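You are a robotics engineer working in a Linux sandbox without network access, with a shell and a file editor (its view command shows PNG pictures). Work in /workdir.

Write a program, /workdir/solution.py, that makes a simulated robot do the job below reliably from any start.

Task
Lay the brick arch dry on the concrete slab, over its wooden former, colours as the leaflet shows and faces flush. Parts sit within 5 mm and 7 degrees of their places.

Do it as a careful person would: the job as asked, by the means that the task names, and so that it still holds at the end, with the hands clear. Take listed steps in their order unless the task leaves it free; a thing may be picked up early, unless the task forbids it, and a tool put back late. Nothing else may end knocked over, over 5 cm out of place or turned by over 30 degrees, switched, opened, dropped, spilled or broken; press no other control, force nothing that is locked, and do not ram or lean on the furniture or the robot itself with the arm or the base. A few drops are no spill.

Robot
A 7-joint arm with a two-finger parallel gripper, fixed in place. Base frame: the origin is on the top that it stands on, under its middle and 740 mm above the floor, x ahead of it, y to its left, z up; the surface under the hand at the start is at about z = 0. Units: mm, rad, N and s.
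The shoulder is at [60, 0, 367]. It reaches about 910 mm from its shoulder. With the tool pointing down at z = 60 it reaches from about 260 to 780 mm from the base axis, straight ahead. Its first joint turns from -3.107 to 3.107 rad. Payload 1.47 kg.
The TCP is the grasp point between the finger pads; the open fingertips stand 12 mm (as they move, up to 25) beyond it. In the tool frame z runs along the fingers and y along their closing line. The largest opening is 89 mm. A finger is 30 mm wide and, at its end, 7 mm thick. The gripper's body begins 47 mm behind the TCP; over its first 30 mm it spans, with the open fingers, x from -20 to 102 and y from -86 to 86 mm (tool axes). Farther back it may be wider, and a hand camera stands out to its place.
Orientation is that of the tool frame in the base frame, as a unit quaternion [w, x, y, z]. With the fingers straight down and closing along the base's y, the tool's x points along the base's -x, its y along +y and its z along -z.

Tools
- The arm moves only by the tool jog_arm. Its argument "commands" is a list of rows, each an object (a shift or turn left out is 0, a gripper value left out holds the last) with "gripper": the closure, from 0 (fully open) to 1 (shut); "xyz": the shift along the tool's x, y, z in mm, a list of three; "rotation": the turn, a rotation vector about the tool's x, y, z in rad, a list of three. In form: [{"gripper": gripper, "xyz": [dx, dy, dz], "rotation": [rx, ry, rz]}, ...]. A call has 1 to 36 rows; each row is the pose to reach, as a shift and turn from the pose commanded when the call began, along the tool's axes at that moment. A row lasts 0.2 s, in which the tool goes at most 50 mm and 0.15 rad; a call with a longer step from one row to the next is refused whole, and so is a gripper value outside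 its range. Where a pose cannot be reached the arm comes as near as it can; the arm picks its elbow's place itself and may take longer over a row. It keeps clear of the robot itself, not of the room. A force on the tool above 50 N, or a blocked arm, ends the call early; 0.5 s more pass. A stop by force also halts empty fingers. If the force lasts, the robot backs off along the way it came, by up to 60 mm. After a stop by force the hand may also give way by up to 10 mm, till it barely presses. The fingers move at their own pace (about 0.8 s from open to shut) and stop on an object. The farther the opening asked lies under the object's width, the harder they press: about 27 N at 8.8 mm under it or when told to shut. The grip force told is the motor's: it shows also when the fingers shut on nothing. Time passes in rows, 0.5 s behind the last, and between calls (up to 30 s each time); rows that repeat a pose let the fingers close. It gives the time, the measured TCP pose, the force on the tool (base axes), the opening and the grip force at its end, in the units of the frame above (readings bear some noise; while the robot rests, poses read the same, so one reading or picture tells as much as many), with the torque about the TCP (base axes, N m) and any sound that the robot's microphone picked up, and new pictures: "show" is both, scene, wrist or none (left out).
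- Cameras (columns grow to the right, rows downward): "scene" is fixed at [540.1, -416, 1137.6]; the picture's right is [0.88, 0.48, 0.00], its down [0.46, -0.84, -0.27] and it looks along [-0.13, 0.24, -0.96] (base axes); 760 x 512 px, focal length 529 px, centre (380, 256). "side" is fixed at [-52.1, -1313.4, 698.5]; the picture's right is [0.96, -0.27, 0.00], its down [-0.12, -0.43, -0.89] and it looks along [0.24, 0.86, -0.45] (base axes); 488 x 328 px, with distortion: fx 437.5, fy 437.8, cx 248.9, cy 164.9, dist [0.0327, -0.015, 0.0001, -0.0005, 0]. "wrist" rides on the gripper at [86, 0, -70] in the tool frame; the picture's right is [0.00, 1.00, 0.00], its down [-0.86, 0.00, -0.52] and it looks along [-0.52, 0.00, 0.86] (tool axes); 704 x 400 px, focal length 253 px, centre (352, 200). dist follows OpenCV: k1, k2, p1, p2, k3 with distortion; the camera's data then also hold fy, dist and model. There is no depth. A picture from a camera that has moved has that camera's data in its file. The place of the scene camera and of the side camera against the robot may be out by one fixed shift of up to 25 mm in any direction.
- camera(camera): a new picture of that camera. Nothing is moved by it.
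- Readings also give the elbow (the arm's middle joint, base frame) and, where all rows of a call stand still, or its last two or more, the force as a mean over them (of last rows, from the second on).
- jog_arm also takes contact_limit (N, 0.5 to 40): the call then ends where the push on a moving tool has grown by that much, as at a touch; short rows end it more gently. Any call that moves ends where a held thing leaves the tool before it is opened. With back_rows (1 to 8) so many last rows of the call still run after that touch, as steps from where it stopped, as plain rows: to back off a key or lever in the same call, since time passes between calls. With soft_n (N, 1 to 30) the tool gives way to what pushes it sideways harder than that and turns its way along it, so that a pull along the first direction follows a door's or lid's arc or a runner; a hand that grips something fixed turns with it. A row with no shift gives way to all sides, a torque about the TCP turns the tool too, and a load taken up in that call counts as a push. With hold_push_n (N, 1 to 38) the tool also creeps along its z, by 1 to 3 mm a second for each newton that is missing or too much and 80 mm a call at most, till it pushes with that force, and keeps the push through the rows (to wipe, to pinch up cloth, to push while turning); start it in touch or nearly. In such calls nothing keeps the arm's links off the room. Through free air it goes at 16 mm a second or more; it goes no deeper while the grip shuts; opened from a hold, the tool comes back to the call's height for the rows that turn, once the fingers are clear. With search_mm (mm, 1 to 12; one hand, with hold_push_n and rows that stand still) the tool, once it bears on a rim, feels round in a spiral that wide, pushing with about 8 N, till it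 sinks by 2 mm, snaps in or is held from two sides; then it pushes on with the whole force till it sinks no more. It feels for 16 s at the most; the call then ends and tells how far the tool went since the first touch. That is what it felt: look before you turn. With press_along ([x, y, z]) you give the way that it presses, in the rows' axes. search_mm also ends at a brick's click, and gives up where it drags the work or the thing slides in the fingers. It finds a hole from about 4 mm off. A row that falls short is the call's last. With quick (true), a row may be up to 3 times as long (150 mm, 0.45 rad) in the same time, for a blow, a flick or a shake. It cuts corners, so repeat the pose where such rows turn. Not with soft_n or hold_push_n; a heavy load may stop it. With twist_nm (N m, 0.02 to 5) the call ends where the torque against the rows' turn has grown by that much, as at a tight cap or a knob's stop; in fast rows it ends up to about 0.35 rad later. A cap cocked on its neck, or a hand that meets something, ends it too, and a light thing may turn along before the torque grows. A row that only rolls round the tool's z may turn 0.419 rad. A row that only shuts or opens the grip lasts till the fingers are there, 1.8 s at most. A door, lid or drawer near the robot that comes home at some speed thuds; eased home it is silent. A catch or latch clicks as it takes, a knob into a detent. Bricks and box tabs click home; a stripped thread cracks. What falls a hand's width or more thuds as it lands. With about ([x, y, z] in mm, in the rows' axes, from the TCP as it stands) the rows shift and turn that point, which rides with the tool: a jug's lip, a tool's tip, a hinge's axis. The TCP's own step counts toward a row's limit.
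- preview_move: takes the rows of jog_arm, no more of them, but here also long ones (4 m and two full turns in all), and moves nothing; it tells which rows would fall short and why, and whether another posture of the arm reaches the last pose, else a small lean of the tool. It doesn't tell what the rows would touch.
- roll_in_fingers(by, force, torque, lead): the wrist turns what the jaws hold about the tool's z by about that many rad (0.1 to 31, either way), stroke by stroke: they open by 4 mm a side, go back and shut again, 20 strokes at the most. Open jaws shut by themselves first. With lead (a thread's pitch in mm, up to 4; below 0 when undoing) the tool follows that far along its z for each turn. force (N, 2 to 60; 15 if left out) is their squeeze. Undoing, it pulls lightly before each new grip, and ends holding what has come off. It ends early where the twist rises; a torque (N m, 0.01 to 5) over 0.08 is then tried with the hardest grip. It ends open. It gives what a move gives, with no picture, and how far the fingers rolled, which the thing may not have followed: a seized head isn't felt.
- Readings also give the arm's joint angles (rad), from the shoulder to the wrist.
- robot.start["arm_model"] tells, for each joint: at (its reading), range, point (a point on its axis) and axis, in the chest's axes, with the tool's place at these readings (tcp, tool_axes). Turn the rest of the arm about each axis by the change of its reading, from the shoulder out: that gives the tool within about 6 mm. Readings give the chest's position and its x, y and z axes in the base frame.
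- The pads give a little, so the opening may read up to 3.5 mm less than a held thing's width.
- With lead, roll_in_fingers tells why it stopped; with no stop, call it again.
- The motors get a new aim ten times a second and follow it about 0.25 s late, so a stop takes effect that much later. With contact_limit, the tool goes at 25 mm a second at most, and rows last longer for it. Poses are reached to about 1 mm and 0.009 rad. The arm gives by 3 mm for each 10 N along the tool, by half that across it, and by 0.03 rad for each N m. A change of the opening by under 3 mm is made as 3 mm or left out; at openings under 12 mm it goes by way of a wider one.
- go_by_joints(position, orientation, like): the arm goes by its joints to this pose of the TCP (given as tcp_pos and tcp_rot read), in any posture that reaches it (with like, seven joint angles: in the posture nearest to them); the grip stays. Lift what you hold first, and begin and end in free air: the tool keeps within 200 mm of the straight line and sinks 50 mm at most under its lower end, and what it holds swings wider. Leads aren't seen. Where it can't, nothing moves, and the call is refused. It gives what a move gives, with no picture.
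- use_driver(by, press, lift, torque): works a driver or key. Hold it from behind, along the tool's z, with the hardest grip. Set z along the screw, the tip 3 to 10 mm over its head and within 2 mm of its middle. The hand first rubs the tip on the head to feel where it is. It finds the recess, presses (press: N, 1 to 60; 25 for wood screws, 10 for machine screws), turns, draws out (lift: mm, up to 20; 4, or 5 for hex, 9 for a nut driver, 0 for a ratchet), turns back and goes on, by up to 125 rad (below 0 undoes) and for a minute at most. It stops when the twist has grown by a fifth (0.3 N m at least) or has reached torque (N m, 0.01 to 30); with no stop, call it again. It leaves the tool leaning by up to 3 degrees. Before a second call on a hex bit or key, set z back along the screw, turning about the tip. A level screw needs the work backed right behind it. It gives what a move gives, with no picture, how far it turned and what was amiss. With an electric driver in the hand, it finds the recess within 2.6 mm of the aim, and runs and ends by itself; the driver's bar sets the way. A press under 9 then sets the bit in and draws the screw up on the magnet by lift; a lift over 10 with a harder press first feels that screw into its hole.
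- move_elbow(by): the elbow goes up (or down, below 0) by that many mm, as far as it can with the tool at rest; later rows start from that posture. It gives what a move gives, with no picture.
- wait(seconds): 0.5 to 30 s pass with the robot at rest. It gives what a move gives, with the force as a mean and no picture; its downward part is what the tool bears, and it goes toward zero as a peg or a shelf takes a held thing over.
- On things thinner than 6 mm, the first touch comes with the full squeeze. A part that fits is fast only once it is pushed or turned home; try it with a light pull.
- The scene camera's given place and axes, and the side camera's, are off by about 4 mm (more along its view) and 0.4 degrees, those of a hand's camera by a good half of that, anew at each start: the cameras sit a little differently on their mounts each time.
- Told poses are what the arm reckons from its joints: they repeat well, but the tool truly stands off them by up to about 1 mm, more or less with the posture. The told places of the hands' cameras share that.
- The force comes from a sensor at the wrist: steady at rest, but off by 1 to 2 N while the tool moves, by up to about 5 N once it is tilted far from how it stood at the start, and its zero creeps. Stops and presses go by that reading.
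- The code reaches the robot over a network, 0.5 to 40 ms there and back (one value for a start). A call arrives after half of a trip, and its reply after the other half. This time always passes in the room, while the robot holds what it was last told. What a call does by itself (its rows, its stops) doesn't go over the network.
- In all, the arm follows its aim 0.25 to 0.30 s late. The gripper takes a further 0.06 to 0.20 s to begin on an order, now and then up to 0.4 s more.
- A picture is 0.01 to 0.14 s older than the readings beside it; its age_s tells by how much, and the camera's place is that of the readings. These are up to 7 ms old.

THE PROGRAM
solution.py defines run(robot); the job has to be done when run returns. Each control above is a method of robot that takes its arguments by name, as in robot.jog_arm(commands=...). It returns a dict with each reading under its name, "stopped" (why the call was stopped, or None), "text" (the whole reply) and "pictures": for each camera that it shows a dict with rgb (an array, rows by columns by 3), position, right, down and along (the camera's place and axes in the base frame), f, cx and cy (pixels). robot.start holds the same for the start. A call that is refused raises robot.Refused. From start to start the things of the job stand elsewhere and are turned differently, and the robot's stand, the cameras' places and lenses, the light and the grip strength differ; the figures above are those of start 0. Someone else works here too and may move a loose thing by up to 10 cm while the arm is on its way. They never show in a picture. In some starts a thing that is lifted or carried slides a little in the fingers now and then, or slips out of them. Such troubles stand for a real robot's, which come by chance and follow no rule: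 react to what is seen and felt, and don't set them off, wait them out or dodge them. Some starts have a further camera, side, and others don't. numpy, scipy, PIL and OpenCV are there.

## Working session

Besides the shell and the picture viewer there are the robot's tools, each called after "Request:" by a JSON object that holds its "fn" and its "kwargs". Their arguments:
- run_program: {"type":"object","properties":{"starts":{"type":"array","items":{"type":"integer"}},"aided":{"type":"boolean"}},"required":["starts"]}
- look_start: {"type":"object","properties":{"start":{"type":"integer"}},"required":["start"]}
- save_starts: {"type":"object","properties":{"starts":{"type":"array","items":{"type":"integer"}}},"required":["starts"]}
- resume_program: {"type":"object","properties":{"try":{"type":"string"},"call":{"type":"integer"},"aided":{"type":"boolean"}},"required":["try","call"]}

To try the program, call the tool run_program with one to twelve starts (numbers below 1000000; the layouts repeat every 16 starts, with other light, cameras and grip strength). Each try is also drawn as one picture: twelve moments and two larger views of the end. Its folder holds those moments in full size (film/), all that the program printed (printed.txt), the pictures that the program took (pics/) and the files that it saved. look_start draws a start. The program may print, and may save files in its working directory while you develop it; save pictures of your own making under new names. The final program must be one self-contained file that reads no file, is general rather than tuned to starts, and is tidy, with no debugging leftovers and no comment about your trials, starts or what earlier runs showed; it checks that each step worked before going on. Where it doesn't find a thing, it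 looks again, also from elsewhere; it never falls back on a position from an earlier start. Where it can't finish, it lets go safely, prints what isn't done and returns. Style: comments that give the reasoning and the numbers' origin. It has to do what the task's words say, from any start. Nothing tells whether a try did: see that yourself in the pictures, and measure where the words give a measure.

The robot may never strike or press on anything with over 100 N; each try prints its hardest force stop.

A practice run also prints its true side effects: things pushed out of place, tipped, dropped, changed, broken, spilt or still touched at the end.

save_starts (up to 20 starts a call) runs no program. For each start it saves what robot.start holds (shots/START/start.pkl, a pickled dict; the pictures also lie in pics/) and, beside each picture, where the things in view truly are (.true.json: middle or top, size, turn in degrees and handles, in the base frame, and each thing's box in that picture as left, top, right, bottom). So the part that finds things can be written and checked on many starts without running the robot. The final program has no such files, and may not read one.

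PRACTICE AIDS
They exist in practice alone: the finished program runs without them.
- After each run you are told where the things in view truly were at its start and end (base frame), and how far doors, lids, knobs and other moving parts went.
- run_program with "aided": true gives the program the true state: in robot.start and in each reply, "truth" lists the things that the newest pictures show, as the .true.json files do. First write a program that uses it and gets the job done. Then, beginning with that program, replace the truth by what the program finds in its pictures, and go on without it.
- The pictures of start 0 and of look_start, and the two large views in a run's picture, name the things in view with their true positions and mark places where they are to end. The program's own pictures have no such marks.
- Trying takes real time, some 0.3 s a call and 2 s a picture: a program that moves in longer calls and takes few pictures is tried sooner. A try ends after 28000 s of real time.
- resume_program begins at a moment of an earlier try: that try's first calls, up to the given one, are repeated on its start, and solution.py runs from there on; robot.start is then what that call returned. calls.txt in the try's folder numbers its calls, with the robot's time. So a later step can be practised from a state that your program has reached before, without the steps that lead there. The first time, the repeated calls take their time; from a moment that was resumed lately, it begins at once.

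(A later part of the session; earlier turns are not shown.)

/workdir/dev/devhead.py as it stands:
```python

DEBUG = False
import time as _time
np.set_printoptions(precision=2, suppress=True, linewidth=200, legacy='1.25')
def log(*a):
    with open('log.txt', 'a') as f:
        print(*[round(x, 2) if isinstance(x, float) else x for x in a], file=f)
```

```bash
cd /workdir; ls; ls src dev runs | head -100; wc -l src/*.py; cat build.sh
```

```text
__pycache__
build.sh
dev
pics
runs
shots
solution.py
src
start0
truth.py
v
dev:
col.py
devhead.py
ed.py
kin0.py
m1.py
m2.py
m3.py
meas.py
mont.py
pt.py
survey_run.py
t.py
t2.py
t3.py
t4.py
t5.py
t6.py
vt.py
vt2.py
x.npy

runs:
002_start4
004_start0
005_start0
005_start2
005_start4
005_start8
006_start0
006_start13
006_start4
006_start8
007_start0

src:
p0_head.py
p1_arm.py
p2_parts.py
p3_vision.py
p4_motion.py
p5_plan.py
p6_site.py
p7_work.py
  108 src/p0_head.py
   78 src/p1_arm.py
  202 src/p2_parts.py
  497 src/p3_vision.py
  125 src/p4_motion.py
  256 src/p5_plan.py
  279 src/p6_site.py
  270 src/p7_work.py
 1815 total
#!/bin/bash
# build.sh [final] [extra files]: concatenates the parts into solution.py
cd /workdir
if [ "$1" = final ]; then cat src/p*.py | grep -v '#DEV' > solution.py
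else cat src/p0_head.py dev/devhead.py $(ls src/p*.py | tail -n +2) "$@" > solution.py; fi
python3 -m py_compile solution.py && wc -l solution.py
```

```bash
cd /workdir; cat src/p0_head.py src/p1_arm.py src/p2_parts.py
```

```text
"""Lay a dry brick arch on the slab, over its wooden former.

Units are mm, rad and N. A pose is a 4 x 4 matrix, in the base frame unless said otherwise.
"""
import copy
import functools
import itertools

import cv2
import numpy as np
from scipy.spatial import ConvexHull
from scipy.spatial.transform import Rotation

DEG = np.pi / 180
X, Y, Z = np.eye(3)


# ---------------------------------------------------------------------------------------------
# Poses and solids
# ---------------------------------------------------------------------------------------------

def pose(position=(0, 0, 0), turn=(0, 0, 0)):
    """The pose with this origin and this rotation vector."""
    T = np.eye(4)
    T[:3, :3] = cv2.Rodrigues(np.array(turn, float))[0]
    T[:3, 3] = position
    return T


def frame(origin, x, y, z):
    T = np.eye(4)
    T[:3] = np.column_stack([x, y, z, origin])
    return T


def inverse(T):
    return frame(-T[:3, 3] @ T[:3, :3], *T[:3, :3])


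def place(T, points):
    return np.asarray(points, float) @ T[:3, :3].T + T[:3, 3]


def shifted(T, shift):
    """T moved along the base's axes."""
    return pose(shift) @ T


def turn_of(T):
    return Rotation.from_matrix(T[:3, :3]).as_rotvec()


def apart(A, B):
    """Distance and angle between two poses."""
    cosine = (np.sum(A[:3, :3] * B[:3, :3]) - 1) / 2
    return np.linalg.norm(A[:3, 3] - B[:3, 3]), np.arccos(np.clip(cosine, -1, 1))


def unit(v):
    return v / (np.linalg.norm(v, axis=-1, keepdims=True) + 1e-12)


class Prism:
    """A convex outline in x and z, drawn out along y from y0 to y1."""

    def __init__(self, outline, y0, y1):
        outline = np.array(outline, float)
        self.outline = outline = outline[ConvexHull(outline).vertices]
        n = len(outline)
        self.corners = np.array([(x, y, z) for y in (y0, y1) for x, z in outline])
        step = unit(np.roll(outline, -1, 0) - outline)
        self.normals = np.vstack([np.c_[step[:, 1], np.zeros(n), -step[:, 0]], -Y, Y])
        self.offsets = (self.corners @ self.normals.T).max(0)
        # Each edge: its two corners, then its two faces.
        self.edges = np.array([edge for i in range(n) for edge in (
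            (i, (i + 1) % n, i, n), (n + (i + 1) % n, n + i, i, n + 1),
            (n + i, i, i, (i - 1) % n))])
        self.middle = self.corners.mean(0)
        self.radius = np.linalg.norm(self.corners - self.middle, axis=1).max()

    def distance(self, points):
        """Distance from the nearest face's plane: below 0 inside, never above the true one."""
        return (points @ self.normals.T - self.offsets).max(-1)

    def hides(self, eye, points, grow):
        """Which points lie behind this solid, grown by so many mm, as seen from the eye."""
        room = self.offsets + grow - self.normals @ eye
        rate = (points - eye) @ self.normals.T
        at = room / np.where(abs(rate) < 1e-9, 1e-9, rate)
        enter = np.where(rate < -1e-9, at, 0).max(1)
        leave = np.where(rate >= -1e-9, at, 1).min(1)
        return np.maximum(enter, 0) < np.minimum(leave, 1)

    def skin(self, spacing):
        """Points on all faces, edges and corners."""
        def line(a, b):
            return np.linspace(a, b, int(np.ceil(np.linalg.norm(b - a) / spacing)) + 1)
        y0, y1 = self.corners[[0, -1], 1]
        rim = np.vstack([line(a, b)[:-1]
                         for a, b in zip(self.outline, np.roll(self.outline, -1, 0))])
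        grid = np.array(list(itertools.product(*map(line, rim.min(0), rim.max(0)))))
        grid = grid[(grid @ self.normals[:-2, ::2].T - self.offsets[:-2]).max(1) < -1]
        return np.array([(x, y, z) for y in line(y0, y1) for x, z in rim]
                        + [(x, y, z) for y in (y0, y1) for x, z in grid])


def box(x0, x1, y0, y1, z0, z1):
    return Prism([(x0, z0), (x1, z0), (x1, z1), (x0, z1)], y0, y1)


# ---------------------------------------------------------------------------------------------
# The arm and the hand
# ---------------------------------------------------------------------------------------------

# The links follow from robot.start["arm_model"] with all joints turned back to zero.
SHOULDER = np.array([60.0, 0.0, 367.0])
UPPER_ARM = np.array([52.5, 0.0, 293.0])
FOREARM = np.array([-77.5, 0.0, 342.5])
WRIST_OFFSET, WRIST_TO_TCP = 76.0, 246.8
# Well inside the told ranges; joint 4 also keeps the arm from being quite stretched.
JOINT_LOW = np.array([-2.9, -1.9, -2.9, 0.7, -1.7, -1.5, -2.85])
JOINT_HIGH = np.array([2.9, 1.9, 2.9, 3.08, 1.7, 2.9, 2.85])
# The wrist camera's told place and axes in the tool frame.
MOUNT = frame([85.7, 0.0, -70.4], Y, [-0.8558, 0, -0.5173], [-0.5173, 0, 0.8558])
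FULL_OPENING = 88.9


def links(q):
    """The tool's pose, and the places of the elbow and the wrist, at these joint angles."""
    T = pose(SHOULDER, Z * q[0]) @ pose(turn=Y * q[1]) @ pose(turn=Z * q[2])
    elbow = T @ pose(UPPER_ARM, Y * q[3])
    wrist = elbow @ pose(FOREARM, Z * q[4]) @ pose(turn=Y * q[5])
    tool = wrist @ pose([-WRIST_OFFSET, 0, WRIST_TO_TCP], Z * (q[6] + np.pi))
    return tool, elbow[:3, 3], wrist[:3, 3]


def joints_for(tool):
    """The most natural joint angles for a tool pose; None if there are none.

    Each angle of joint 7 fixes the wrist's place and joint 6's axis. The forearm stands square
    to that axis and at a known angle to the line from the shoulder, which leaves two postures.
    Of all these, the one with the elbow most upright and the forearm least twisted is taken.
    """
    x, y, z = tool[:3, :3].T
    upper, fore = np.linalg.norm(UPPER_ARM), np.linalg.norm(FOREARM)
    upper_lean, fore_lean = (np.arctan2(v[0], v[2]) for v in (UPPER_ARM, FOREARM))
    q7 = np.tile(np.linspace(JOINT_LOW[6], JOINT_HIGH[6], 240), 2)
    c, s = np.cos(q7)[:, None], np.sin(q7)[:, None]
    back, axis6 = s * y - c * x, -s * x - c * y
    wrist = tool[:3, 3] - WRIST_TO_TCP * z + WRIST_OFFSET * back - SHOULDER
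    span, line = np.linalg.norm(wrist, axis=1), unit(wrist)
    with np.errstate(invalid="ignore"):
        bend = np.arccos((span ** 2 - upper ** 2 - fore ** 2) / (2 * upper * fore))
        off_line = np.arctan2(upper * np.sin(bend), fore + upper * np.cos(bend)) - fore_lean
        a, b = line @ z, -(line * back).sum(1)
        q6 = (np.arctan2(b, a)
              + np.repeat([1, -1], len(q7) // 2) * np.arccos(np.cos(off_line) / np.hypot(a, b)))
    q6 = (q6 + np.pi) % (2 * np.pi) - np.pi
    q4 = bend + upper_lean - fore_lean
    axis5 = np.cos(q6)[:, None] * z - np.sin(q6)[:, None] * back
    axis4 = unit(np.cross(line, axis5))
    axis3 = np.cos(q4)[:, None] * axis5 - np.sin(q4)[:, None] * np.cross(axis4, axis5)

    def angle(start, end, about):
        return np.arctan2((np.cross(start, end) * about).sum(1), (start * end).sum(1))

    axis2 = unit(np.cross(Z, axis3))
    axis2 *= np.sign((axis2 * axis4).sum(1))[:, None]
    q = np.c_[angle(Y, axis2, Z), angle(Z, axis3, axis2), angle(axis2, axis4, axis3), q4,
              angle(axis4, axis6, axis5), q6, q7]
    swivel = angle(unit(np.cross(Z, line)), axis4, line)
    fits = ((q >= JOINT_LOW) & (q <= JOINT_HIGH)).all(1) & (abs(swivel) < 0.7)
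    if not fits.any():
        return None
    return q[fits][(swivel ** 2 + 0.2 * q[:, 4] ** 2)[fits].argmin()]


def hand_down(position, heading, lean=0.0):
    """Fingers down, the camera's side toward heading, the tips swung that way by lean."""
    return pose(position, Z * heading) @ pose(turn=X * np.pi) @ pose(turn=Y * lean)


def aimed_at(point, distance, heading, lean):
    """The tool pose from which the wrist camera looks at the point."""
    tool = hand_down([0, 0, 0], heading, lean)
    return shifted(tool, point - place(tool @ MOUNT, Z * distance))


# ---------------------------------------------------------------------------------------------
# The parts and the arch
# ---------------------------------------------------------------------------------------------

TABLE, GREY, BEIGE, RED, UNSEEN = range(5)
COLOUR_NAMES = {GREY: "grey", BEIGE: "beige", RED: "red"}


class Kind:
    """A shape, with the ways it may rest and the half turns that leave it the same.

    The solids are what pictures are matched with; bulk only hides things and is in the way.
    Each hold is a solid, a point in it and the axis along which the fingers may close there.
    """

    def __init__(self, name, solids, downs=(), half_turns=(Z,), bulk=(), lines=(), centre=None,
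                 holds=None):
        self.name, self.solids, self.lines = name, solids, lines
        self.holds = holds or [(solids[0], solids[0].middle, axis) for axis in (X, Y, Z)]
        self.body = [*solids, *bulk]
        self.corners = np.vstack([s.corners for s in solids])
        self.centre = solids[0].middle if centre is None else np.array(centre, float)
        self.radius = np.linalg.norm(self.corners - self.centre, axis=1).max()
        self.extent = max(np.linalg.norm(s.corners - self.centre, axis=1).max() for s in self.body)
        self.symmetries = [np.eye(4)] + [pose(turn=axis * np.pi) for axis in half_turns]
        self.stances = [self.resting_on(unit(np.array(down, float))) for down in downs]

    def skin(self):
        return np.vstack([solid.skin(10) for solid in self.solids])

    def resting_on(self, down):
        """The pose with that direction downward, on z = 0, with the centre over the origin."""
        axis = np.cross(down, -Z)
        T = pose(turn=(unit(axis) if axis.any() else Y) * np.arccos(-down[2]))
        return shifted(T, -np.r_[place(T, self.centre)[:2], place(T, self.corners)[:, 2].min()])


class Thing:
    def __init__(self, kind, colour, T):
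        self.kind, self.colour, self.T = kind, colour, T

    def __str__(self):
        return self.kind.name if self.kind is FORMER else (
            f"{COLOUR_NAMES[self.colour]} {self.kind.name}")

    @property
    def centre(self):
        return place(self.T, self.kind.centre)

    def at(self, T):
        return Thing(self.kind, self.colour, T)

    def distance(self, points):
        local = place(inverse(self.T), points)
        return np.min([s.distance(local) for s in self.kind.body], 0)

    def hides(self, eye, points, grow):
        back = inverse(self.T)
        eye, points = place(back, eye), place(back, points)
        return np.any([s.hides(eye, points, grow) for s in self.kind.body], 0)

    def settled(self, floor=0.0):
        """The thing in the nearest of its stances, on a floor of that height."""
        turns = [(self.T @ S, stance) for S in self.kind.symmetries for stance in self.kind.stances]
        T, stance = max(turns, key=lambda pair: pair[0][2, :3] @ pair[1][2, :3])
        yaw = (T[:3, :3] @ stance[:3, :3].T)[:2, :2]
        heading = np.arctan2(yaw[1, 0] - yaw[0, 1], np.trace(yaw))
        return self.at(pose([*self.centre[:2], floor], Z * heading) @ stance)

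    def error_to(self, goal):
        """How far it is off the goal, in mm and rad, whichever way round it lies."""
        turn = min(apart(self.T @ S, goal)[1] for S in self.kind.symmetries)
        return np.array([np.linalg.norm(self.centre - place(goal, self.kind.centre)), turn])


# Sizes of the kit, measured in pictures. Nine wedges of 20 degrees make a half ring, 85 mm in
# radius to their inner faces, on two piers of three straight bricks.
HALF_WEDGE = 10 * DEG
INNER_RADIUS, WEDGE_LENGTH, KEY_LENGTH, COURSE, DEPTH = 85.0, 66.0, 84.0, 30.0, 50.0
SPRINGING = 3 * COURSE
PIER_MIDDLE = 120.3
SLAB_THICKNESS = 20.0


def wedge_kind(name, length):
    """A wedge: z runs from its narrow end to its wide one, y through the arch."""
    narrow, wide = np.tan(HALF_WEDGE) * (INNER_RADIUS + np.array([0, length])) - 0.1
    outline = [(side * x, z * length / 2) for side in (1, -1) for x, z in ((narrow, -1), (wide, 1))]
    flank = (np.cos(HALF_WEDGE), 0, -np.sin(HALF_WEDGE))
    return Kind(name, [Prism(outline, -DEPTH / 2, DEPTH / 2)], downs=[-Z, flank, Z, Y],
                centre=(0, 0, length / 6 * (wide - narrow) / (wide + narrow)))


def former_kind():
    """A half disc of nine facets on two legs; the origin is between the feet."""
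    angles = 2 * HALF_WEDGE * np.arange(10)
    disc = Prism(np.c_[86.0 * np.cos(angles), SPRINGING + 86.0 * np.sin(angles)], -22, 22)
    legs = [box(x - 15, x + 15, -22, 22, 0, SPRINGING) for x in (-54, 54)]
    # Standing; on a face; on a flank; fallen on something, with its crown or its feet raised.
    fallen = [(0, np.sin(a * DEG), -np.cos(a * DEG)) for a in (58, 73, 106)]
    holds = [(disc, (58 * np.cos(a), 0, SPRINGING + 58 * np.sin(a)), Y) for a in angles[1:] - 10 * DEG]
    holds += [(leg, (leg.middle[0], 0, z), X) for leg in legs for z in (45, 60)]
    return Kind("wooden former", [disc, *legs], downs=[-Z, Y, (1, 0, -0.1), *fallen],
                centre=(0, 0, 103), holds=holds)


def slab_kind():
    """The origin is the middle of the top, on which a line is drawn round each pier's place."""
    lines = []
    for side in (1, -1):
        c = [(side * (PIER_MIDDLE + x), y, 0) for x, y in
             ((-34.6, -25.5), (34.6, -25.5), (34.6, 25.5), (-34.6, 25.5))]
        lines += zip(c, c[1:] + c[:1])
    sockets = [box(x - 20, x + 20, -27, 27, 0, 17) for x in (-54, 54)]
    lugs = box(-204, 204, -13, 13, -SLAB_THICKNESS, -11)
    return Kind("slab", [box(-180, 180, -60, 60, -SLAB_THICKNESS, 0)], downs=[-Z],
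                bulk=[*sockets, lugs], lines=np.array(lines))


def leaflet_kind():
    """A board of 420 by 300 mm that leans back by 30 degrees, toward +x, on a ribbed foot."""
    board = Prism([(0, 5.6), (152.7, 263.8), (155.3, 262.3), (2.6, 4.1)], -210, 210)
    foot = Prism([(0, 0), (150, 255), (195, 0)], -210, 210)
    kind = Kind("leaflet", [board], half_turns=(), bulk=[foot], centre=(30, 0, 50))
    kind.stances = [pose([-30, 0, 0])]
    return kind


STRAIGHT = Kind("straight brick", [box(-34, 34, -DEPTH / 2, DEPTH / 2, -COURSE / 2, COURSE / 2)],
                downs=[-Z, Y, X], half_turns=(X, Y, Z))
WEDGE = wedge_kind("wedge brick", WEDGE_LENGTH)
KEYSTONE = wedge_kind("keystone", KEY_LENGTH)
FORMER, SLAB, LEAFLET = former_kind(), slab_kind(), leaflet_kind()
SLAB_WITH_FORMER = Kind("slab", SLAB.solids + FORMER.solids, bulk=SLAB.body[1:], lines=SLAB.lines)
SORTS = [(BEIGE, [FORMER]), (RED, [STRAIGHT, WEDGE]), (BEIGE, [STRAIGHT, WEDGE]), (GREY, [KEYSTONE])]

# The robot's own plate with its turntable, the flange and its plugs; its column and its mast.
STAND = Thing(Kind("stand", [box(-138, 138, -131, 216, 66, 101)], bulk=[
    box(-125, 125, -52, 52, 0, 66), box(-52, 52, -125, 125, 0, 66), box(-90, 90, -90, 90, 0, 66),
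    box(-5, 125, -65, 65, 101, 112), box(-40, 10, -30, 30, 101, 150)]), GREY, np.eye(4))
COLUMN = Thing(Kind("column", [box(8, 112, -52, 52, 112, 430), box(-130, -66, 128, 192, 101, 1200)]),
               GREY, np.eye(4))

# The leaflet's steps 3 to 9, two bricks each, from the slab upward.
COURSE_COLOURS = [RED, BEIGE, RED, BEIGE, RED, BEIGE, RED]


# The task allows 5 mm and 7 degrees; the rest is left for the camera's error.
GOOD_FIT = np.array([3.8, 5.5 * DEG])


class Seat(Thing):
    """Where a part is to end, and the way by which it leaves there without rubbing."""

    def __init__(self, kind, colour, T, way_out):
        super().__init__(kind, colour, T)
        self.way_out = unit(np.array(way_out, float))

    def suits(self, part):
        return part.kind is self.kind and part.colour == self.colour


def arch_seats(slab):
    """The seats in the leaflet's order: the former, both sides course by course, the keystone."""
    def ring(angle, length):
        return pose(Z * SPRINGING, Y * (np.pi / 2 - angle)) @ pose(Z * (INNER_RADIUS + length / 2))

    seats = [Seat(FORMER, BEIGE, slab, Z)]
    for course, colour in enumerate(COURSE_COLOURS):
        for half in (slab, slab @ pose(turn=Z * np.pi)):
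            if course < 3:      # slightly from outside, past the former's widest point
                T = half @ pose([PIER_MIDDLE, 0, COURSE * (course + 0.5)])
                seats.append(Seat(STRAIGHT, colour, T, T[:3, :3] @ (0.3, 0, 1)))
            else:               # between the former and the brick below
                T = half @ ring((2 * course - 5) * HALF_WEDGE, WEDGE_LENGTH)
                seats.append(Seat(WEDGE, colour, T, T[:3, :3] @ (-1, 0, 0.8)))
    return seats + [Seat(KEYSTONE, GREY, slab @ ring(np.pi / 2, KEY_LENGTH), Z)]


def hand_at(tool, opening):
    """The gripper and its camera as a thing, from the told measures and the fingers' linkage.

    The fingers ride on links 55 mm long, so that their tips advance as they close.
    """
    half, tip = opening / 2, fingertip(opening)
    blade = np.array([(0, 0), (7, 0), (15, -15), (16, -50), (0, -50)]) + (half, tip)
    link = [*np.array([(2, -41), (15, -41), (41, -59), (41, -72)]) + (half, tip),
            (48, -100), (14, -100), (14, -74)]
    solids = [Prism(np.array(outline) * [side, 1], -width, width)
              for outline, width in ((blade, 15), (link, 19)) for side in (1, -1)]
    solids += [box(-32, 32, -20, 20, -80, -47), box(-38, 38, -38, 38, -150, -80),
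               box(-24, 24, -104, -66, -80, -54), box(-24, 24, -118, -38, -120, -80)]
    # Prisms are drawn out along y, so this frame's x is the closing line.
    return Thing(Kind("hand", solids), GREY, tool @ pose(turn=Z * np.pi / 2))


def fingertip(opening):
    """How far the fingertips stand beyond the TCP: 12 mm when open, 25 mm at most."""
    return np.sqrt(55.0 ** 2 - (35.5 - (FULL_OPENING - opening) / 2) ** 2) - 30.0
```

```bash
cd /workdir; cat src/p3_vision.py
```

```text
# ---------------------------------------------------------------------------------------------
# Seeing
# ---------------------------------------------------------------------------------------------

def hues(rgb):
    """Log ratios red / green and green / blue, which shade hardly changes, and the green."""
    smooth = cv2.GaussianBlur(rgb.astype(np.float32), (0, 0), 0.8)
    red, green, blue = np.moveaxis(np.log(smooth + 6), 2, 0)
    return red - green, green - blue, smooth[..., 1]


def table_hue(rgb):
    """The hues of the blue-green table, which serve as a white balance; None if little shows."""
    warm, yellow, green = hues(rgb)
    table = (warm < -0.08) & (yellow < 0.3) & (green > 30)
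    return (np.median(warm[table]), np.median(yellow[table])) if table.mean() > 0.08 else None


class View:
    """One picture, with each pixel sorted by its colour."""

    def __init__(self, picture, balance, correction=np.eye(4), opening=None):
        self.rgb = picture["rgb"].astype(np.float32)
        self.told = frame(picture["position"], picture["right"], picture["down"], picture["along"])
        self.camera = self.told @ correction
        self.tool = self.told @ inverse(MOUNT)
        self.focal, self.middle = picture["f"], np.array([picture["cx"], picture["cy"]]) - 0.5
        self.size = np.array(self.rgb.shape[1::-1])
        # Against the table, red lies at (0.95, 0.25), beige and wood at (0.53, 0.28), and stone,
        # concrete and metal at (0.45, 0). The borders are drawn about halfway between.
        warm, yellow, _ = hues(picture["rgb"])
        warm, yellow = warm - balance[0], yellow - balance[1]
        self.colours = np.select([(warm < 0.23) & (yellow < 0.2), warm > 0.74, yellow > 0.125],
                                 [TABLE, RED, BEIGE], GREY).astype(np.uint8)
        self.hand = []
        if opening is not None:
            self.size[1] -= 22      # the gripper's body may show along the lower edge
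            self.colours[self.size[1]:] = UNSEEN
            self.hand = [Thing(Kind("fingers", hand_at(self.tool, opening).kind.solids[:4]), GREY,
                               hand_at(self.tool, opening).T)]

    @property
    def eye(self):
        return self.camera[:3, 3]

    def project(self, points):
        """Pixel positions and depths."""
        local = (points - self.eye) @ self.camera[:3, :3]
        depth = local[..., 2]
        return local[..., :2] * (self.focal / np.maximum(depth, 5))[..., None] + self.middle, depth

    def shows(self, points, margin=0):
        pixels, depth = self.project(points)
        return ((pixels >= margin) & (pixels <= self.size - 1 - margin)).all(-1) & (depth > 25)

    def sample(self, image, points):
        """The image's values where the points appear; 0 outside the picture."""
        u, v = np.clip(np.rint(self.project(points)[0]), 0, self.size - 1).astype(int).T
        return image[v, u] * self.shows(points)

    def cover(self, corners, mask=None):
        """Add the patch that a convex set of corners covers to a mask."""
        mask = np.zeros(self.colours.shape, np.uint8) if mask is None else mask
        depth = self.project(corners)[1] - 15
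        if (depth < 0).any() and (depth > 0).any():     # cut off what lies behind the lens
            a, b = corners[depth > 0, None], corners[depth < 0]
            share = depth[depth > 0, None] / (depth[depth > 0, None] - depth[depth < 0])
            corners = np.vstack([a[:, 0], (a + (b - a) * share[..., None]).reshape(-1, 3)])
        if (depth > 0).any():
            hull = cv2.convexHull(np.rint(self.project(corners)[0] * 8).astype(np.int32))
            cv2.fillConvexPoly(mask, hull, 1, shift=3)
        return mask

    def outline(self, things, grow=0):
        """The pixels that these things cover, grown (or shrunk) by so many pixels."""
        mask = np.zeros(self.colours.shape, np.uint8)
        for thing in things:
            for solid in thing.kind.body:
                self.cover(place(thing.T, solid.corners), mask)
        change = cv2.dilate if grow > 0 else cv2.erode
        return change(mask, np.ones((2 * abs(grow) + 1,) * 2, np.uint8)) > 0

    def evidence(self, colours, known, table=None):
        """+1 for pixels of these colours, -1 for others, 0 for those that tell nothing."""
        weight = np.where(np.isin(self.colours, colours), 1.0, -1.0).astype(np.float32)
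        weight[(self.colours == UNSEEN) | self.outline(self.hand, 7)] = 0
        weight[self.outline([t for t in known if t.colour in colours or t.kind is LEAFLET], 3)] = 0
        # A known thing of another colour may hide what is sought, or be hidden by it.
        weight[self.outline([t for t in known if t.kind is not SLAB], 2) & (weight < 0)] = 0
        if table is not None:       # the ground beyond the table has the bricks' colours
            weight[self.cover(table) == 0] = 0
        return weight

    def in_line_with(self, thing, others):
        """Those of the others that are near enough to the line of sight to hide some of it."""
        sight = thing.centre - self.eye
        others = [other for other in others if other.T is not thing.T]
        centres = np.reshape([other.centre for other in others], (-1, 3)) - self.eye
        share = np.clip(centres @ sight / (sight @ sight), 0, 1)
        miss = np.linalg.norm(centres - share[:, None] * sight, axis=1) - share * thing.kind.radius
        return [other for other, by in zip(others, miss) if by < other.kind.extent]

    def edges(self, thing, others, reach):
        """Look for a thing's visible edges within about reach pixels of where they should be.

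        For points along them: the point, the pixels it moves across the edge for each mm,
        the pixels by which the edge was found off, the contrast there, and whether the point
        is on the thing's outline.
        """
        eye = place(inverse(thing.T), self.eye)
        ends, outer = [*thing.kind.lines], [False] * len(thing.kind.lines)
        for solid in thing.kind.solids:
            a, b, f, g = solid.edges.T
            sight = unit(eye - (solid.corners[a] + solid.corners[b]) / 2)
            facing = np.sort([(sight * solid.normals[k]).sum(1) for k in (f, g)], 0)
            # A blunt edge does not show, and one beside a face that is seen nearly edge-on
            # could be mistaken for its neighbour.
            rim = (facing[0] <= 0) & (facing[1] > 0)
            plain = rim | (facing[0] > 0.12) & ((solid.normals[f] * solid.normals[g]).sum(1) < 0.7)
            ends += zip(solid.corners[a[plain]], solid.corners[b[plain]])
            outer += list(rim[plain])
        points, tangents, which = [np.zeros((0, 3))], [], []
        for k, (a, b) in enumerate(place(thing.T, ends)):
            length = np.linalg.norm(np.subtract(*self.project(np.array([a, b]))[0]))
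            shares = np.linspace(0, 1, int(min(length, 900) / 3) + 1)[1:-1, None]
            points.append(a + (b - a) * shares)
            tangents += [unit(b - a)] * len(shares)
            which += [k] * len(shares)
        points = np.vstack(points)
        seen = self.shows(points, 5) & ~thing.hides(self.eye, points, -0.2)
        local = place(inverse(thing.T), points)
        seen &= sum(solid.distance(local) < 0.1 for solid in thing.kind.body) < 2
        for other in [*self.hand, *self.in_line_with(thing, others)]:
            if seen.any():
                seen[seen] = ~other.hides(self.eye, points[seen], 2 if other in self.hand else -1)
        if not seen.any():
            return np.zeros((0, 3)), np.zeros((0, 3)), np.zeros(0), np.zeros(0), np.zeros(0, bool)
        points, tangents, which = points[seen], np.array(tangents)[seen], np.array(which)[seen]
        drawn = which < len(thing.kind.lines)

        pixels, depth = self.project(points)
        along = unit(self.project(points + tangents)[0] - pixels)
        across = along[:, ::-1] * [1, -1]
        steps = np.arange(-np.ceil(3 * reach) - 2, np.ceil(3 * reach) + 2.1, 0.5)
        profile = 0
        for aside in (-1.2, 0, 1.2):
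            at = ((pixels + aside * along)[:, None] + across[:, None] * steps[:, None])
            profile += cv2.remap(self.rgb, at.astype(np.float32), None, cv2.INTER_CUBIC,
                                 borderMode=cv2.BORDER_REPLICATE) / 3
        before, here, after, steps = profile[:, :-4], profile[:, 2:-2], profile[:, 4:], steps[2:-2]
        contrast = np.where(drawn[:, None], (before + after - 2 * here).sum(2).clip(0),
                            np.linalg.norm(after - before, axis=2))
        left, mid, right = contrast[:, :-2], contrast[:, 1:-1], contrast[:, 2:]
        peaks = np.sqrt(mid) * ((mid > left) & (mid >= right))
        best = (peaks * np.exp(-0.5 * (steps[1:-1] / reach) ** 2)).argmax(1)
        left, mid, right = (c[np.arange(len(best)), best] for c in (left, mid, right))
        vertex = 0.5 * (left - right) / np.minimum(left + right - 2 * mid, -1e-6)
        offset = steps[1:-1][best] + 0.5 * np.clip(vertex, -1, 1)
        slope = np.c_[self.focal * across, -((pixels - self.middle) * across).sum(1)]
        slope = slope / depth[:, None] @ self.camera[:3, :3].T
        return points, slope, offset, mid, np.array(outer)[which]


def motion_rows(points, slope, axes):
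    """How the edge points move across their edges with a shift and turn in the frame axes."""
    lever = np.cross(points - axes[:3, 3], slope)
    return np.c_[slope @ axes[:3, :3], lever @ axes[:3, :3]]


def solve(rows, offsets, contrast, reach, spread, so_far):
    """Least squares for a step, with stray and faint edges weighed down.

    spread is how far each unknown may be expected to go in all, so_far how far it has gone.
    """
    step = np.zeros(len(spread))
    trust = np.clip((contrast - 5) / 25, 0, 1)
    for width in (reach, reach / 2, reach / 3, reach / 3):
        weight = trust / (1 + ((offsets - rows @ step) / max(width, 0.4)) ** 2)
        step = np.linalg.solve((rows.T * weight) @ rows + np.diag(spread ** -2.0),
                               (rows.T * weight) @ offsets - so_far * spread ** -2.0)
    return step


# How far a pose may be off (mm along, then rad about three axes): flat on the table, or anyhow.
ON_TABLE = np.array([20, 20, 0.2, 0.001, 0.001, 0.5])
ANYHOW = np.array([20, 20, 20, 0.3, 0.3, 0.3])
# Seen again from nearby: a part anywhere, a part on the table, and the slab.
NEARBY = np.array([4, 4, 4, 0.06, 0.06, 0.06])
NEAR_FLAT = np.array([20, 20, 0.3, 0.003, 0.003, 0.5])
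DRIFT = np.array([0.7, 0.7, 0.4, 0.0007, 0.0007, 0.002])
# In the tool's axes: a part between the pads can only slide along them and turn on them.
IN_FINGERS = np.array([10, 1, 10, 0.01, 0.3, 0.01])


def fit_edges(thing, views, others, spread, axes=None, reaches=(3, 2, 1.5, 1, 1)):
    """The thing, moved till its edges lie on those in the pictures."""
    axes = pose(thing.centre) if axes is None else axes
    start, so_far = inverse(axes) @ thing.T, np.zeros(6)
    for reach in reaches:
        points, slope, offsets, contrast, _ = map(
            np.concatenate, zip(*(view.edges(thing, others, reach) for view in views)))
        rows = motion_rows(points, slope, shifted(axes, axes[:3, :3] @ so_far[:3]))
        so_far = so_far + solve(rows, offsets, contrast, reach, spread, so_far)
        thing = thing.at(axes @ pose(so_far[:3], so_far[3:]) @ start)
    return thing


def edge_match(thing, views, others):
    """The share of a thing's visible edges that the pictures show within 1.3 pixels.

    An inner edge between two faces that are lit alike does not show, so it counts little.
    """
    _, _, offsets, contrast, outer = map(
        np.concatenate, zip(*(view.edges(thing, others, 2) for view in views)))
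    found = (abs(offsets) < 1.3) & (contrast > 8)
    return found.sum() / (np.where(found | outer, 1, 0.4).sum() + 5)


def colour_shares(thing, views, others):
    """How much of each colour the pictures show where the thing should be in plain sight.

    A few pixels prove nothing, so the shares add up to 1 only where there are many.
    """
    counts = np.zeros(UNSEEN + 1)
    points = place(thing.T, thing.kind.skin[::2])
    for view in views:
        if view.shows(points).any():
            before = [other for other in view.in_line_with(thing, others)
                      if other.hides(view.eye, points, -1.5).any()]
            plain = view.outline([thing], -3) & ~view.outline(before, 3) & ~view.outline(view.hand, 7)
            counts += np.bincount(view.colours[plain], minlength=UNSEEN + 1)
    return counts[:UNSEEN] / (counts[:UNSEEN].sum() + 100)


# The slab is sought before the camera's mount is known, the leaflet only as an obstacle.
LEAST_MATCH = {SLAB: 0.55, LEAFLET: 0.1, FORMER: 0.55}


class Evidence:
    """How much of the right colour, less how much of a wrong one, a pose's outline holds.

    Sums along the picture's rows turn the sum over an outline into one along its rim.
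    """

    def __init__(self, views, colours, known, table=None):
        self.views = views
        self.weights = [view.evidence(colours, known, table) for view in views]
        self.sums = [np.pad(np.cumsum(w, 1), ((1, 1), (1, 0))) for w in self.weights]

    def about(self, thing, most=7):
        """The same evidence, from only those views that show most of the thing."""
        points = place(thing.T, thing.kind.skin[::5])
        worth = [abs(view.sample(weight, points)).mean() / np.linalg.norm(thing.centre - view.eye)
                 for view, weight in zip(self.views, self.weights)]
        best = [k for k in np.argsort(worth)[-most:] if worth[k] > 0.15 * max(worth)]
        few = copy.copy(self)
        few.views, few.weights, few.sums = ([items[k] for k in best]
                                            for items in (self.views, self.weights, self.sums))
        return few

    def votes(self, points):
        return sum(view.sample(w, points) for view, w in zip(self.views, self.weights))

    def score(self, kind, poses, samples=4):
        """In square mm, summed over the views, for each of many poses."""
        turns, origins = poses[:, :3, :3], poses[:, :3, 3]
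        centres = turns @ kind.centre + origins
        shares = ((np.arange(samples) + 0.5) / samples)[:, None]
        total = np.zeros(len(poses))
        for view, sums in zip(self.views, self.sums):
            inside = np.flatnonzero(view.shows(centres, -1.2 * kind.radius))
            if not len(inside):
                continue
            R, t = turns[inside], origins[inside, None]
            scale = (view.project(centres[inside])[1] / view.focal) ** 2
            for solid in kind.solids:
                a, b, f, g = solid.edges.T
                corners = (R.reshape(-1, 3) @ solid.corners.T).reshape(len(R), 3, -1)
                pixels = view.project(corners.transpose(0, 2, 1) + t)[0].astype(np.float32)
                front = (((view.eye - t) @ R)[:, 0] @ solid.normals.T > solid.offsets).astype(int)
                which, edge = np.nonzero(front[:, f] - front[:, g])
                start, end = pixels[which, a[edge]], pixels[which, b[edge]]
                at = np.rint(start[:, None] + (end - start)[:, None] * shares + [0.5, 1])
                u, v = np.clip(at, 0, np.array(sums.shape[::-1]) - 1).astype(int).T
                rim = (sums[v, u].mean(0) * (end - start)[:, 1]
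                       * (front[which, f[edge]] - front[which, g[edge]]))
                total[inside] += np.bincount(which, rim, len(inside)) * scale
        return total

    def climb(self, thing, steps, axes=None, rounds=7):
        """The pose nearby with the best score; steps are the first strides for six freedoms."""
        axes = pose(thing.centre) if axes is None else axes
        moves = np.array(list(itertools.product(*[(0, -s, s) if s else (0,) for s in steps])))
        samples = int(thing.kind.radius / 12) + 5
        for _ in range(rounds):
            nudges = np.tile(np.eye(4), (len(moves), 1, 1))
            nudges[:, :3, :3] = Rotation.from_rotvec(moves[:, 3:]).as_matrix()
            nudges[:, :3, 3] = moves[:, :3]
            poses = axes @ nudges @ inverse(axes) @ thing.T
            best = self.score(thing.kind, poses, samples).argmax()
            thing, axes = thing.at(poses[best]), axes @ nudges[best]
            moves = moves * (0.5 if best == 0 else 0.85)
        return thing

    def agreement(self, thing):
        """The share of the telling pixels within its outline that have its colour."""
        bare = Thing(Kind("", thing.kind.solids), thing.colour, thing.T)
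        inside = np.concatenate([weight[view.outline([bare], -2)]
                                 for view, weight in zip(self.views, self.weights)])
        return (inside > 0).sum() / (np.count_nonzero(inside) + 10)


def search(views, known, table, kinds, colour, floor, colours=None, most=1):
    """Find things of these kinds and this colour that are not among the known ones.

    Every stance is tried at every heading wherever the pictures have the colour to spare. At
    the best place each stance is fitted by its edges, and the best match is taken if it is good.
    floor(points) gives the height of what a thing would rest on.
    """
    colours = colours or [colour]
    evidence = Evidence(views, colours, known, table)
    size = kinds[0].radius
    pitch = 8 if size < 80 else 15
    grid = table_grid(table, pitch, 5)
    grid[:, 2] = floor(grid)
    trials = []
    for kind in kinds:
        for stance in kind.stances:
            twofold = any(np.allclose((stance @ S)[2], stance[2]) for S in kind.symmetries[1:])
            headings = np.array([pose(turn=Z * a * DEG)
                                 for a in range(0, 180 if twofold else 360, 15 if size < 80 else 10)])
            spots = grid
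            for aside in (0 * X, 9 * X, -9 * X, 9 * Y, -9 * Y):
                spots = spots[evidence.votes(spots + place(stance, kind.centre) + aside) > 0]
            if len(spots):
                poses = np.tile(headings @ stance, (len(spots), 1, 1))
                poses[:, :3, 3] += np.repeat(spots, len(headings), 0)
                centres = np.repeat(spots[:, :2], len(headings), 0)
                trials.append((kind, poses, centres, evidence.score(kind, poses, int(size / 25) + 2)))

    found = []
    for _ in range(2 * most + 4):
        tops = [scores.max() for *_, scores in trials]
        if len(found) == most or max(tops, default=0) < 0.4 * size ** 2:
            break
        _, _, centres, scores = trials[np.argmax(tops)]
        spot = centres[scores.argmax()]
        guesses = []
        for kind, poses, centres, scores in trials:
            near = (np.linalg.norm(centres - spot, axis=1) < 0.7 * size) & (scores > 0.6 * max(tops))
            poses, scores = poses[near], scores[near]
            while scores.any():     # the best pose for each heading that is truly another
                best = poses[scores.argmax()]
                guesses.append((scores.max(), Thing(kind, colour, best)))
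                for S in kind.symmetries:
                    scores[(poses[:, :3, :3] * (best @ S)[:3, :3]).sum((1, 2)) > 2.2] = 0
        guesses = [guess for _, guess in sorted(guesses, key=lambda pair: -pair[0])[:12]]
        thing = best_guess(guesses, evidence, known + found, ON_TABLE)
        if thing is not None:
            found.append(thing)
            evidence = Evidence(views, colours, known + found, table)
        for kind, poses, centres, scores in trials:
            gap = np.linalg.norm(centres - (spot if thing is None else thing.centre[:2]), axis=1)
            scores[gap < 0.8 * size] = 0
            again = (gap < 3 * size) & (scores > 0)
            if thing is not None and again.any():
                scores[again] = evidence.score(kind, poses[again])
    return found


def search_anyhow(views, known, table, kinds, colour, near):
    """Find one thing that leans or lies on something else, within 300 mm of a point.

    Its place is where most pictures have its colour to spare; there all turns are tried.
    """
    evidence = Evidence(views, [colour], known, table)
    size = kinds[0].radius
    grid = table_grid(table, 12, 0)
    grid = grid[np.linalg.norm((grid - near)[:, :2], axis=1) < 300]
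    grid = (grid + np.arange(15, 320, 12)[:, None, None] * Z).reshape(-1, 3)
    grid = grid[evidence.votes(grid) > 1]
    grid = grid[np.min([thing.distance(grid) for thing in known], 0) > 8]
    votes = sum(evidence.votes(grid + 9 * aside) for aside in (X, -X, Y, -Y, Z, -Z))
    turns = Rotation.random(1200, random_state=0).as_matrix()
    for _ in range(3):
        if votes.max(initial=0) < 10:
            break
        spot = grid[votes.argmax()]
        close = np.linalg.norm(grid - spot, axis=1) < size
        spot = grid[close & (votes > 0.75 * votes.max())].mean(0)
        votes[close] = 0
        guesses = []
        for kind in kinds:
            poses = np.tile(np.eye(4), (len(turns), 1, 1))
            poses[:, :3, :3], poses[:, :3, 3] = turns, spot - turns @ kind.centre
            guesses += [Thing(kind, colour, poses[k])
                        for k in np.argsort(-evidence.score(kind, poses))[:10]]
        thing = best_guess(guesses, evidence, known, ANYHOW)
        if thing:
            return [thing]
    return []


def best_guess(guesses, evidence, known, spread):
    """The guess that fits best, once moved within the spread; None if even that fits badly."""
    size = guesses[0].kind.radius
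    evidence = evidence.about(guesses[0])
    views = evidence.views
    steps = np.array([4, 4, 4, 5 / size, 5 / size, 5 / size]) * (spread >= ANYHOW)
    guesses = [evidence.climb(guess, steps) for guess in guesses]
    scores = np.array([evidence.score(guess.kind, guess.T[None], 12)[0] for guess in guesses])
    best = (0, 0, None)
    for k in np.argsort(-scores)[:6]:
        if views and scores[k] > 0.8 * scores.max():
            fitted = fit_edges(guesses[k], views, known, spread)
            match = edge_match(fitted, views, known)
            merit = match * evidence.score(fitted.kind, fitted.T[None], 12)[0]
            if merit > best[0] and not overlaps(fitted, known):
                best = (merit, match, fitted)
    _, match, thing = best
    if DEBUG: log('guess', thing and (thing.kind.name, thing.colour, thing.centre.round(), thing.T[2, :3].round(2), evidence.agreement(thing).round(2)), round(match, 2), spread is ANYHOW)  #DEV
    return thing if match > LEAST_MATCH.get(guesses[0].kind, 0.68) and evidence.agreement(thing) > 0.85 else None


def overlaps(thing, others):
    """Whether a thing would reach well into the table or into one of the others."""
    points = place(thing.T, thing.kind.skin)
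    return points[:, 2].min() < -5 or any(other.distance(points).min() < -7 for other in others
                                          if other.kind is not LEAFLET)


def table_outline(views):
    """The corners of the rectangle round the robot's foot and all that shows of the table's top."""
    axis = np.arange(-1200, 1200, 6.0)
    grid = np.array(np.meshgrid(axis, axis, [0.0])).reshape(3, -1).T
    seen = sum(view.sample((view.colours == TABLE) & ~view.outline(view.hand, 7), grid)
               for view in views) + (np.linalg.norm(grid, axis=1) < 125)
    solid = cv2.morphologyEx((seen > 0).reshape(len(axis), -1).astype(np.uint8), cv2.MORPH_OPEN,
                             np.ones((7, 7), np.uint8))
    _, labels, stats, _ = cv2.connectedComponentsWithStats(solid)
    areas = np.r_[0, stats[1:, cv2.CC_STAT_AREA]]
    top = grid[(areas > 0.02 * areas.max())[labels].ravel()]
    return np.c_[cv2.boxPoints(cv2.minAreaRect(top[:, :2].astype(np.float32))), np.zeros(4)]


def inside_table(table, points):
    """How far the points lie within the table's edges."""
    sides = unit(np.roll(table, -1, 0) - table)
    reach = (np.asarray(points) - table.mean(0)) @ sides.T
    return (((table - table.mean(0)) @ sides.T).max(0) - reach).min(-1)


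def table_grid(table, pitch, margin):
    x, y = (np.arange(table[:, k].min(), table[:, k].max(), pitch) for k in (0, 1))
    grid = np.array(np.meshgrid(x, y, [0.0])).reshape(3, -1).T
    return grid[inside_table(table, grid) > margin]


def wall_behind(table):
    """Posts stand along the long edge by the robot's foot: all beyond it counts as a wall."""
    sides = np.roll(table, -1, 0) - table
    outward = unit(np.roll(sides, 1, 0))
    distance = (outward * table).sum(1)
    rear = min(np.argsort(np.linalg.norm(sides, axis=1))[2:], key=distance.__getitem__)
    axes = frame(outward[rear] * distance[rear], outward[rear], np.cross(Z, outward[rear]), Z)
    return Thing(Kind("wall", [box(-15, 900, -1500, 1500, 0, 1500)]), GREY, axes)


def calibrate(views, things, others, correction):
    """Fit the camera's place on the hand together with things that rest on the table.

    The mount is told to be off by some 2.5 mm and 0.004 rad, and the arm by up to 1 mm, which
    gives each view a little freedom of its own. Returns the correction; the things are moved.
    """
    spread = np.r_[[2.5] * 3, [0.004] * 3, np.tile([0.4] * 3 + [0.001] * 3, len(views)),
                   np.tile([20, 20, 0.7, 0.002, 0.002, 0.5], len(things))]
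    so_far = np.r_[correction[:3, 3], turn_of(correction), np.zeros(len(spread) - 6)]
    axes = [pose(thing.centre) for thing in things]
    starts = [inverse(A) @ thing.T for A, thing in zip(axes, things)]
    for reach in (4, 3, 2, 1.5, 1, 1, None):
        mount, *shifts = [pose(v[:3], v[3:]) for v in so_far.reshape(-1, 6)]
        for view, own in zip(views, shifts):
            view.camera = view.told @ mount @ (own if reach else np.eye(4))
        for thing, A, start, shift in zip(things, axes, starts, shifts[len(views):]):
            thing.T = A @ shift @ start
        if reach is None:
            return mount
        found = []
        for (i, view), (k, thing) in itertools.product(enumerate(views), enumerate(things)):
            points, slope, offsets, contrast, _ = view.edges(thing, [*things, *others], reach)
            rows = np.zeros((len(points), len(spread) // 6, 6))
            rows[:, 0] = rows[:, 1 + i] = -motion_rows(points, slope, view.camera)
            rows[:, 1 + len(views) + k] = motion_rows(points, slope, axes[k])
            found.append((rows.reshape(len(points), len(spread)), offsets, contrast))
        so_far = so_far + solve(*map(np.concatenate, zip(*found)), reach, spread, so_far)
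```

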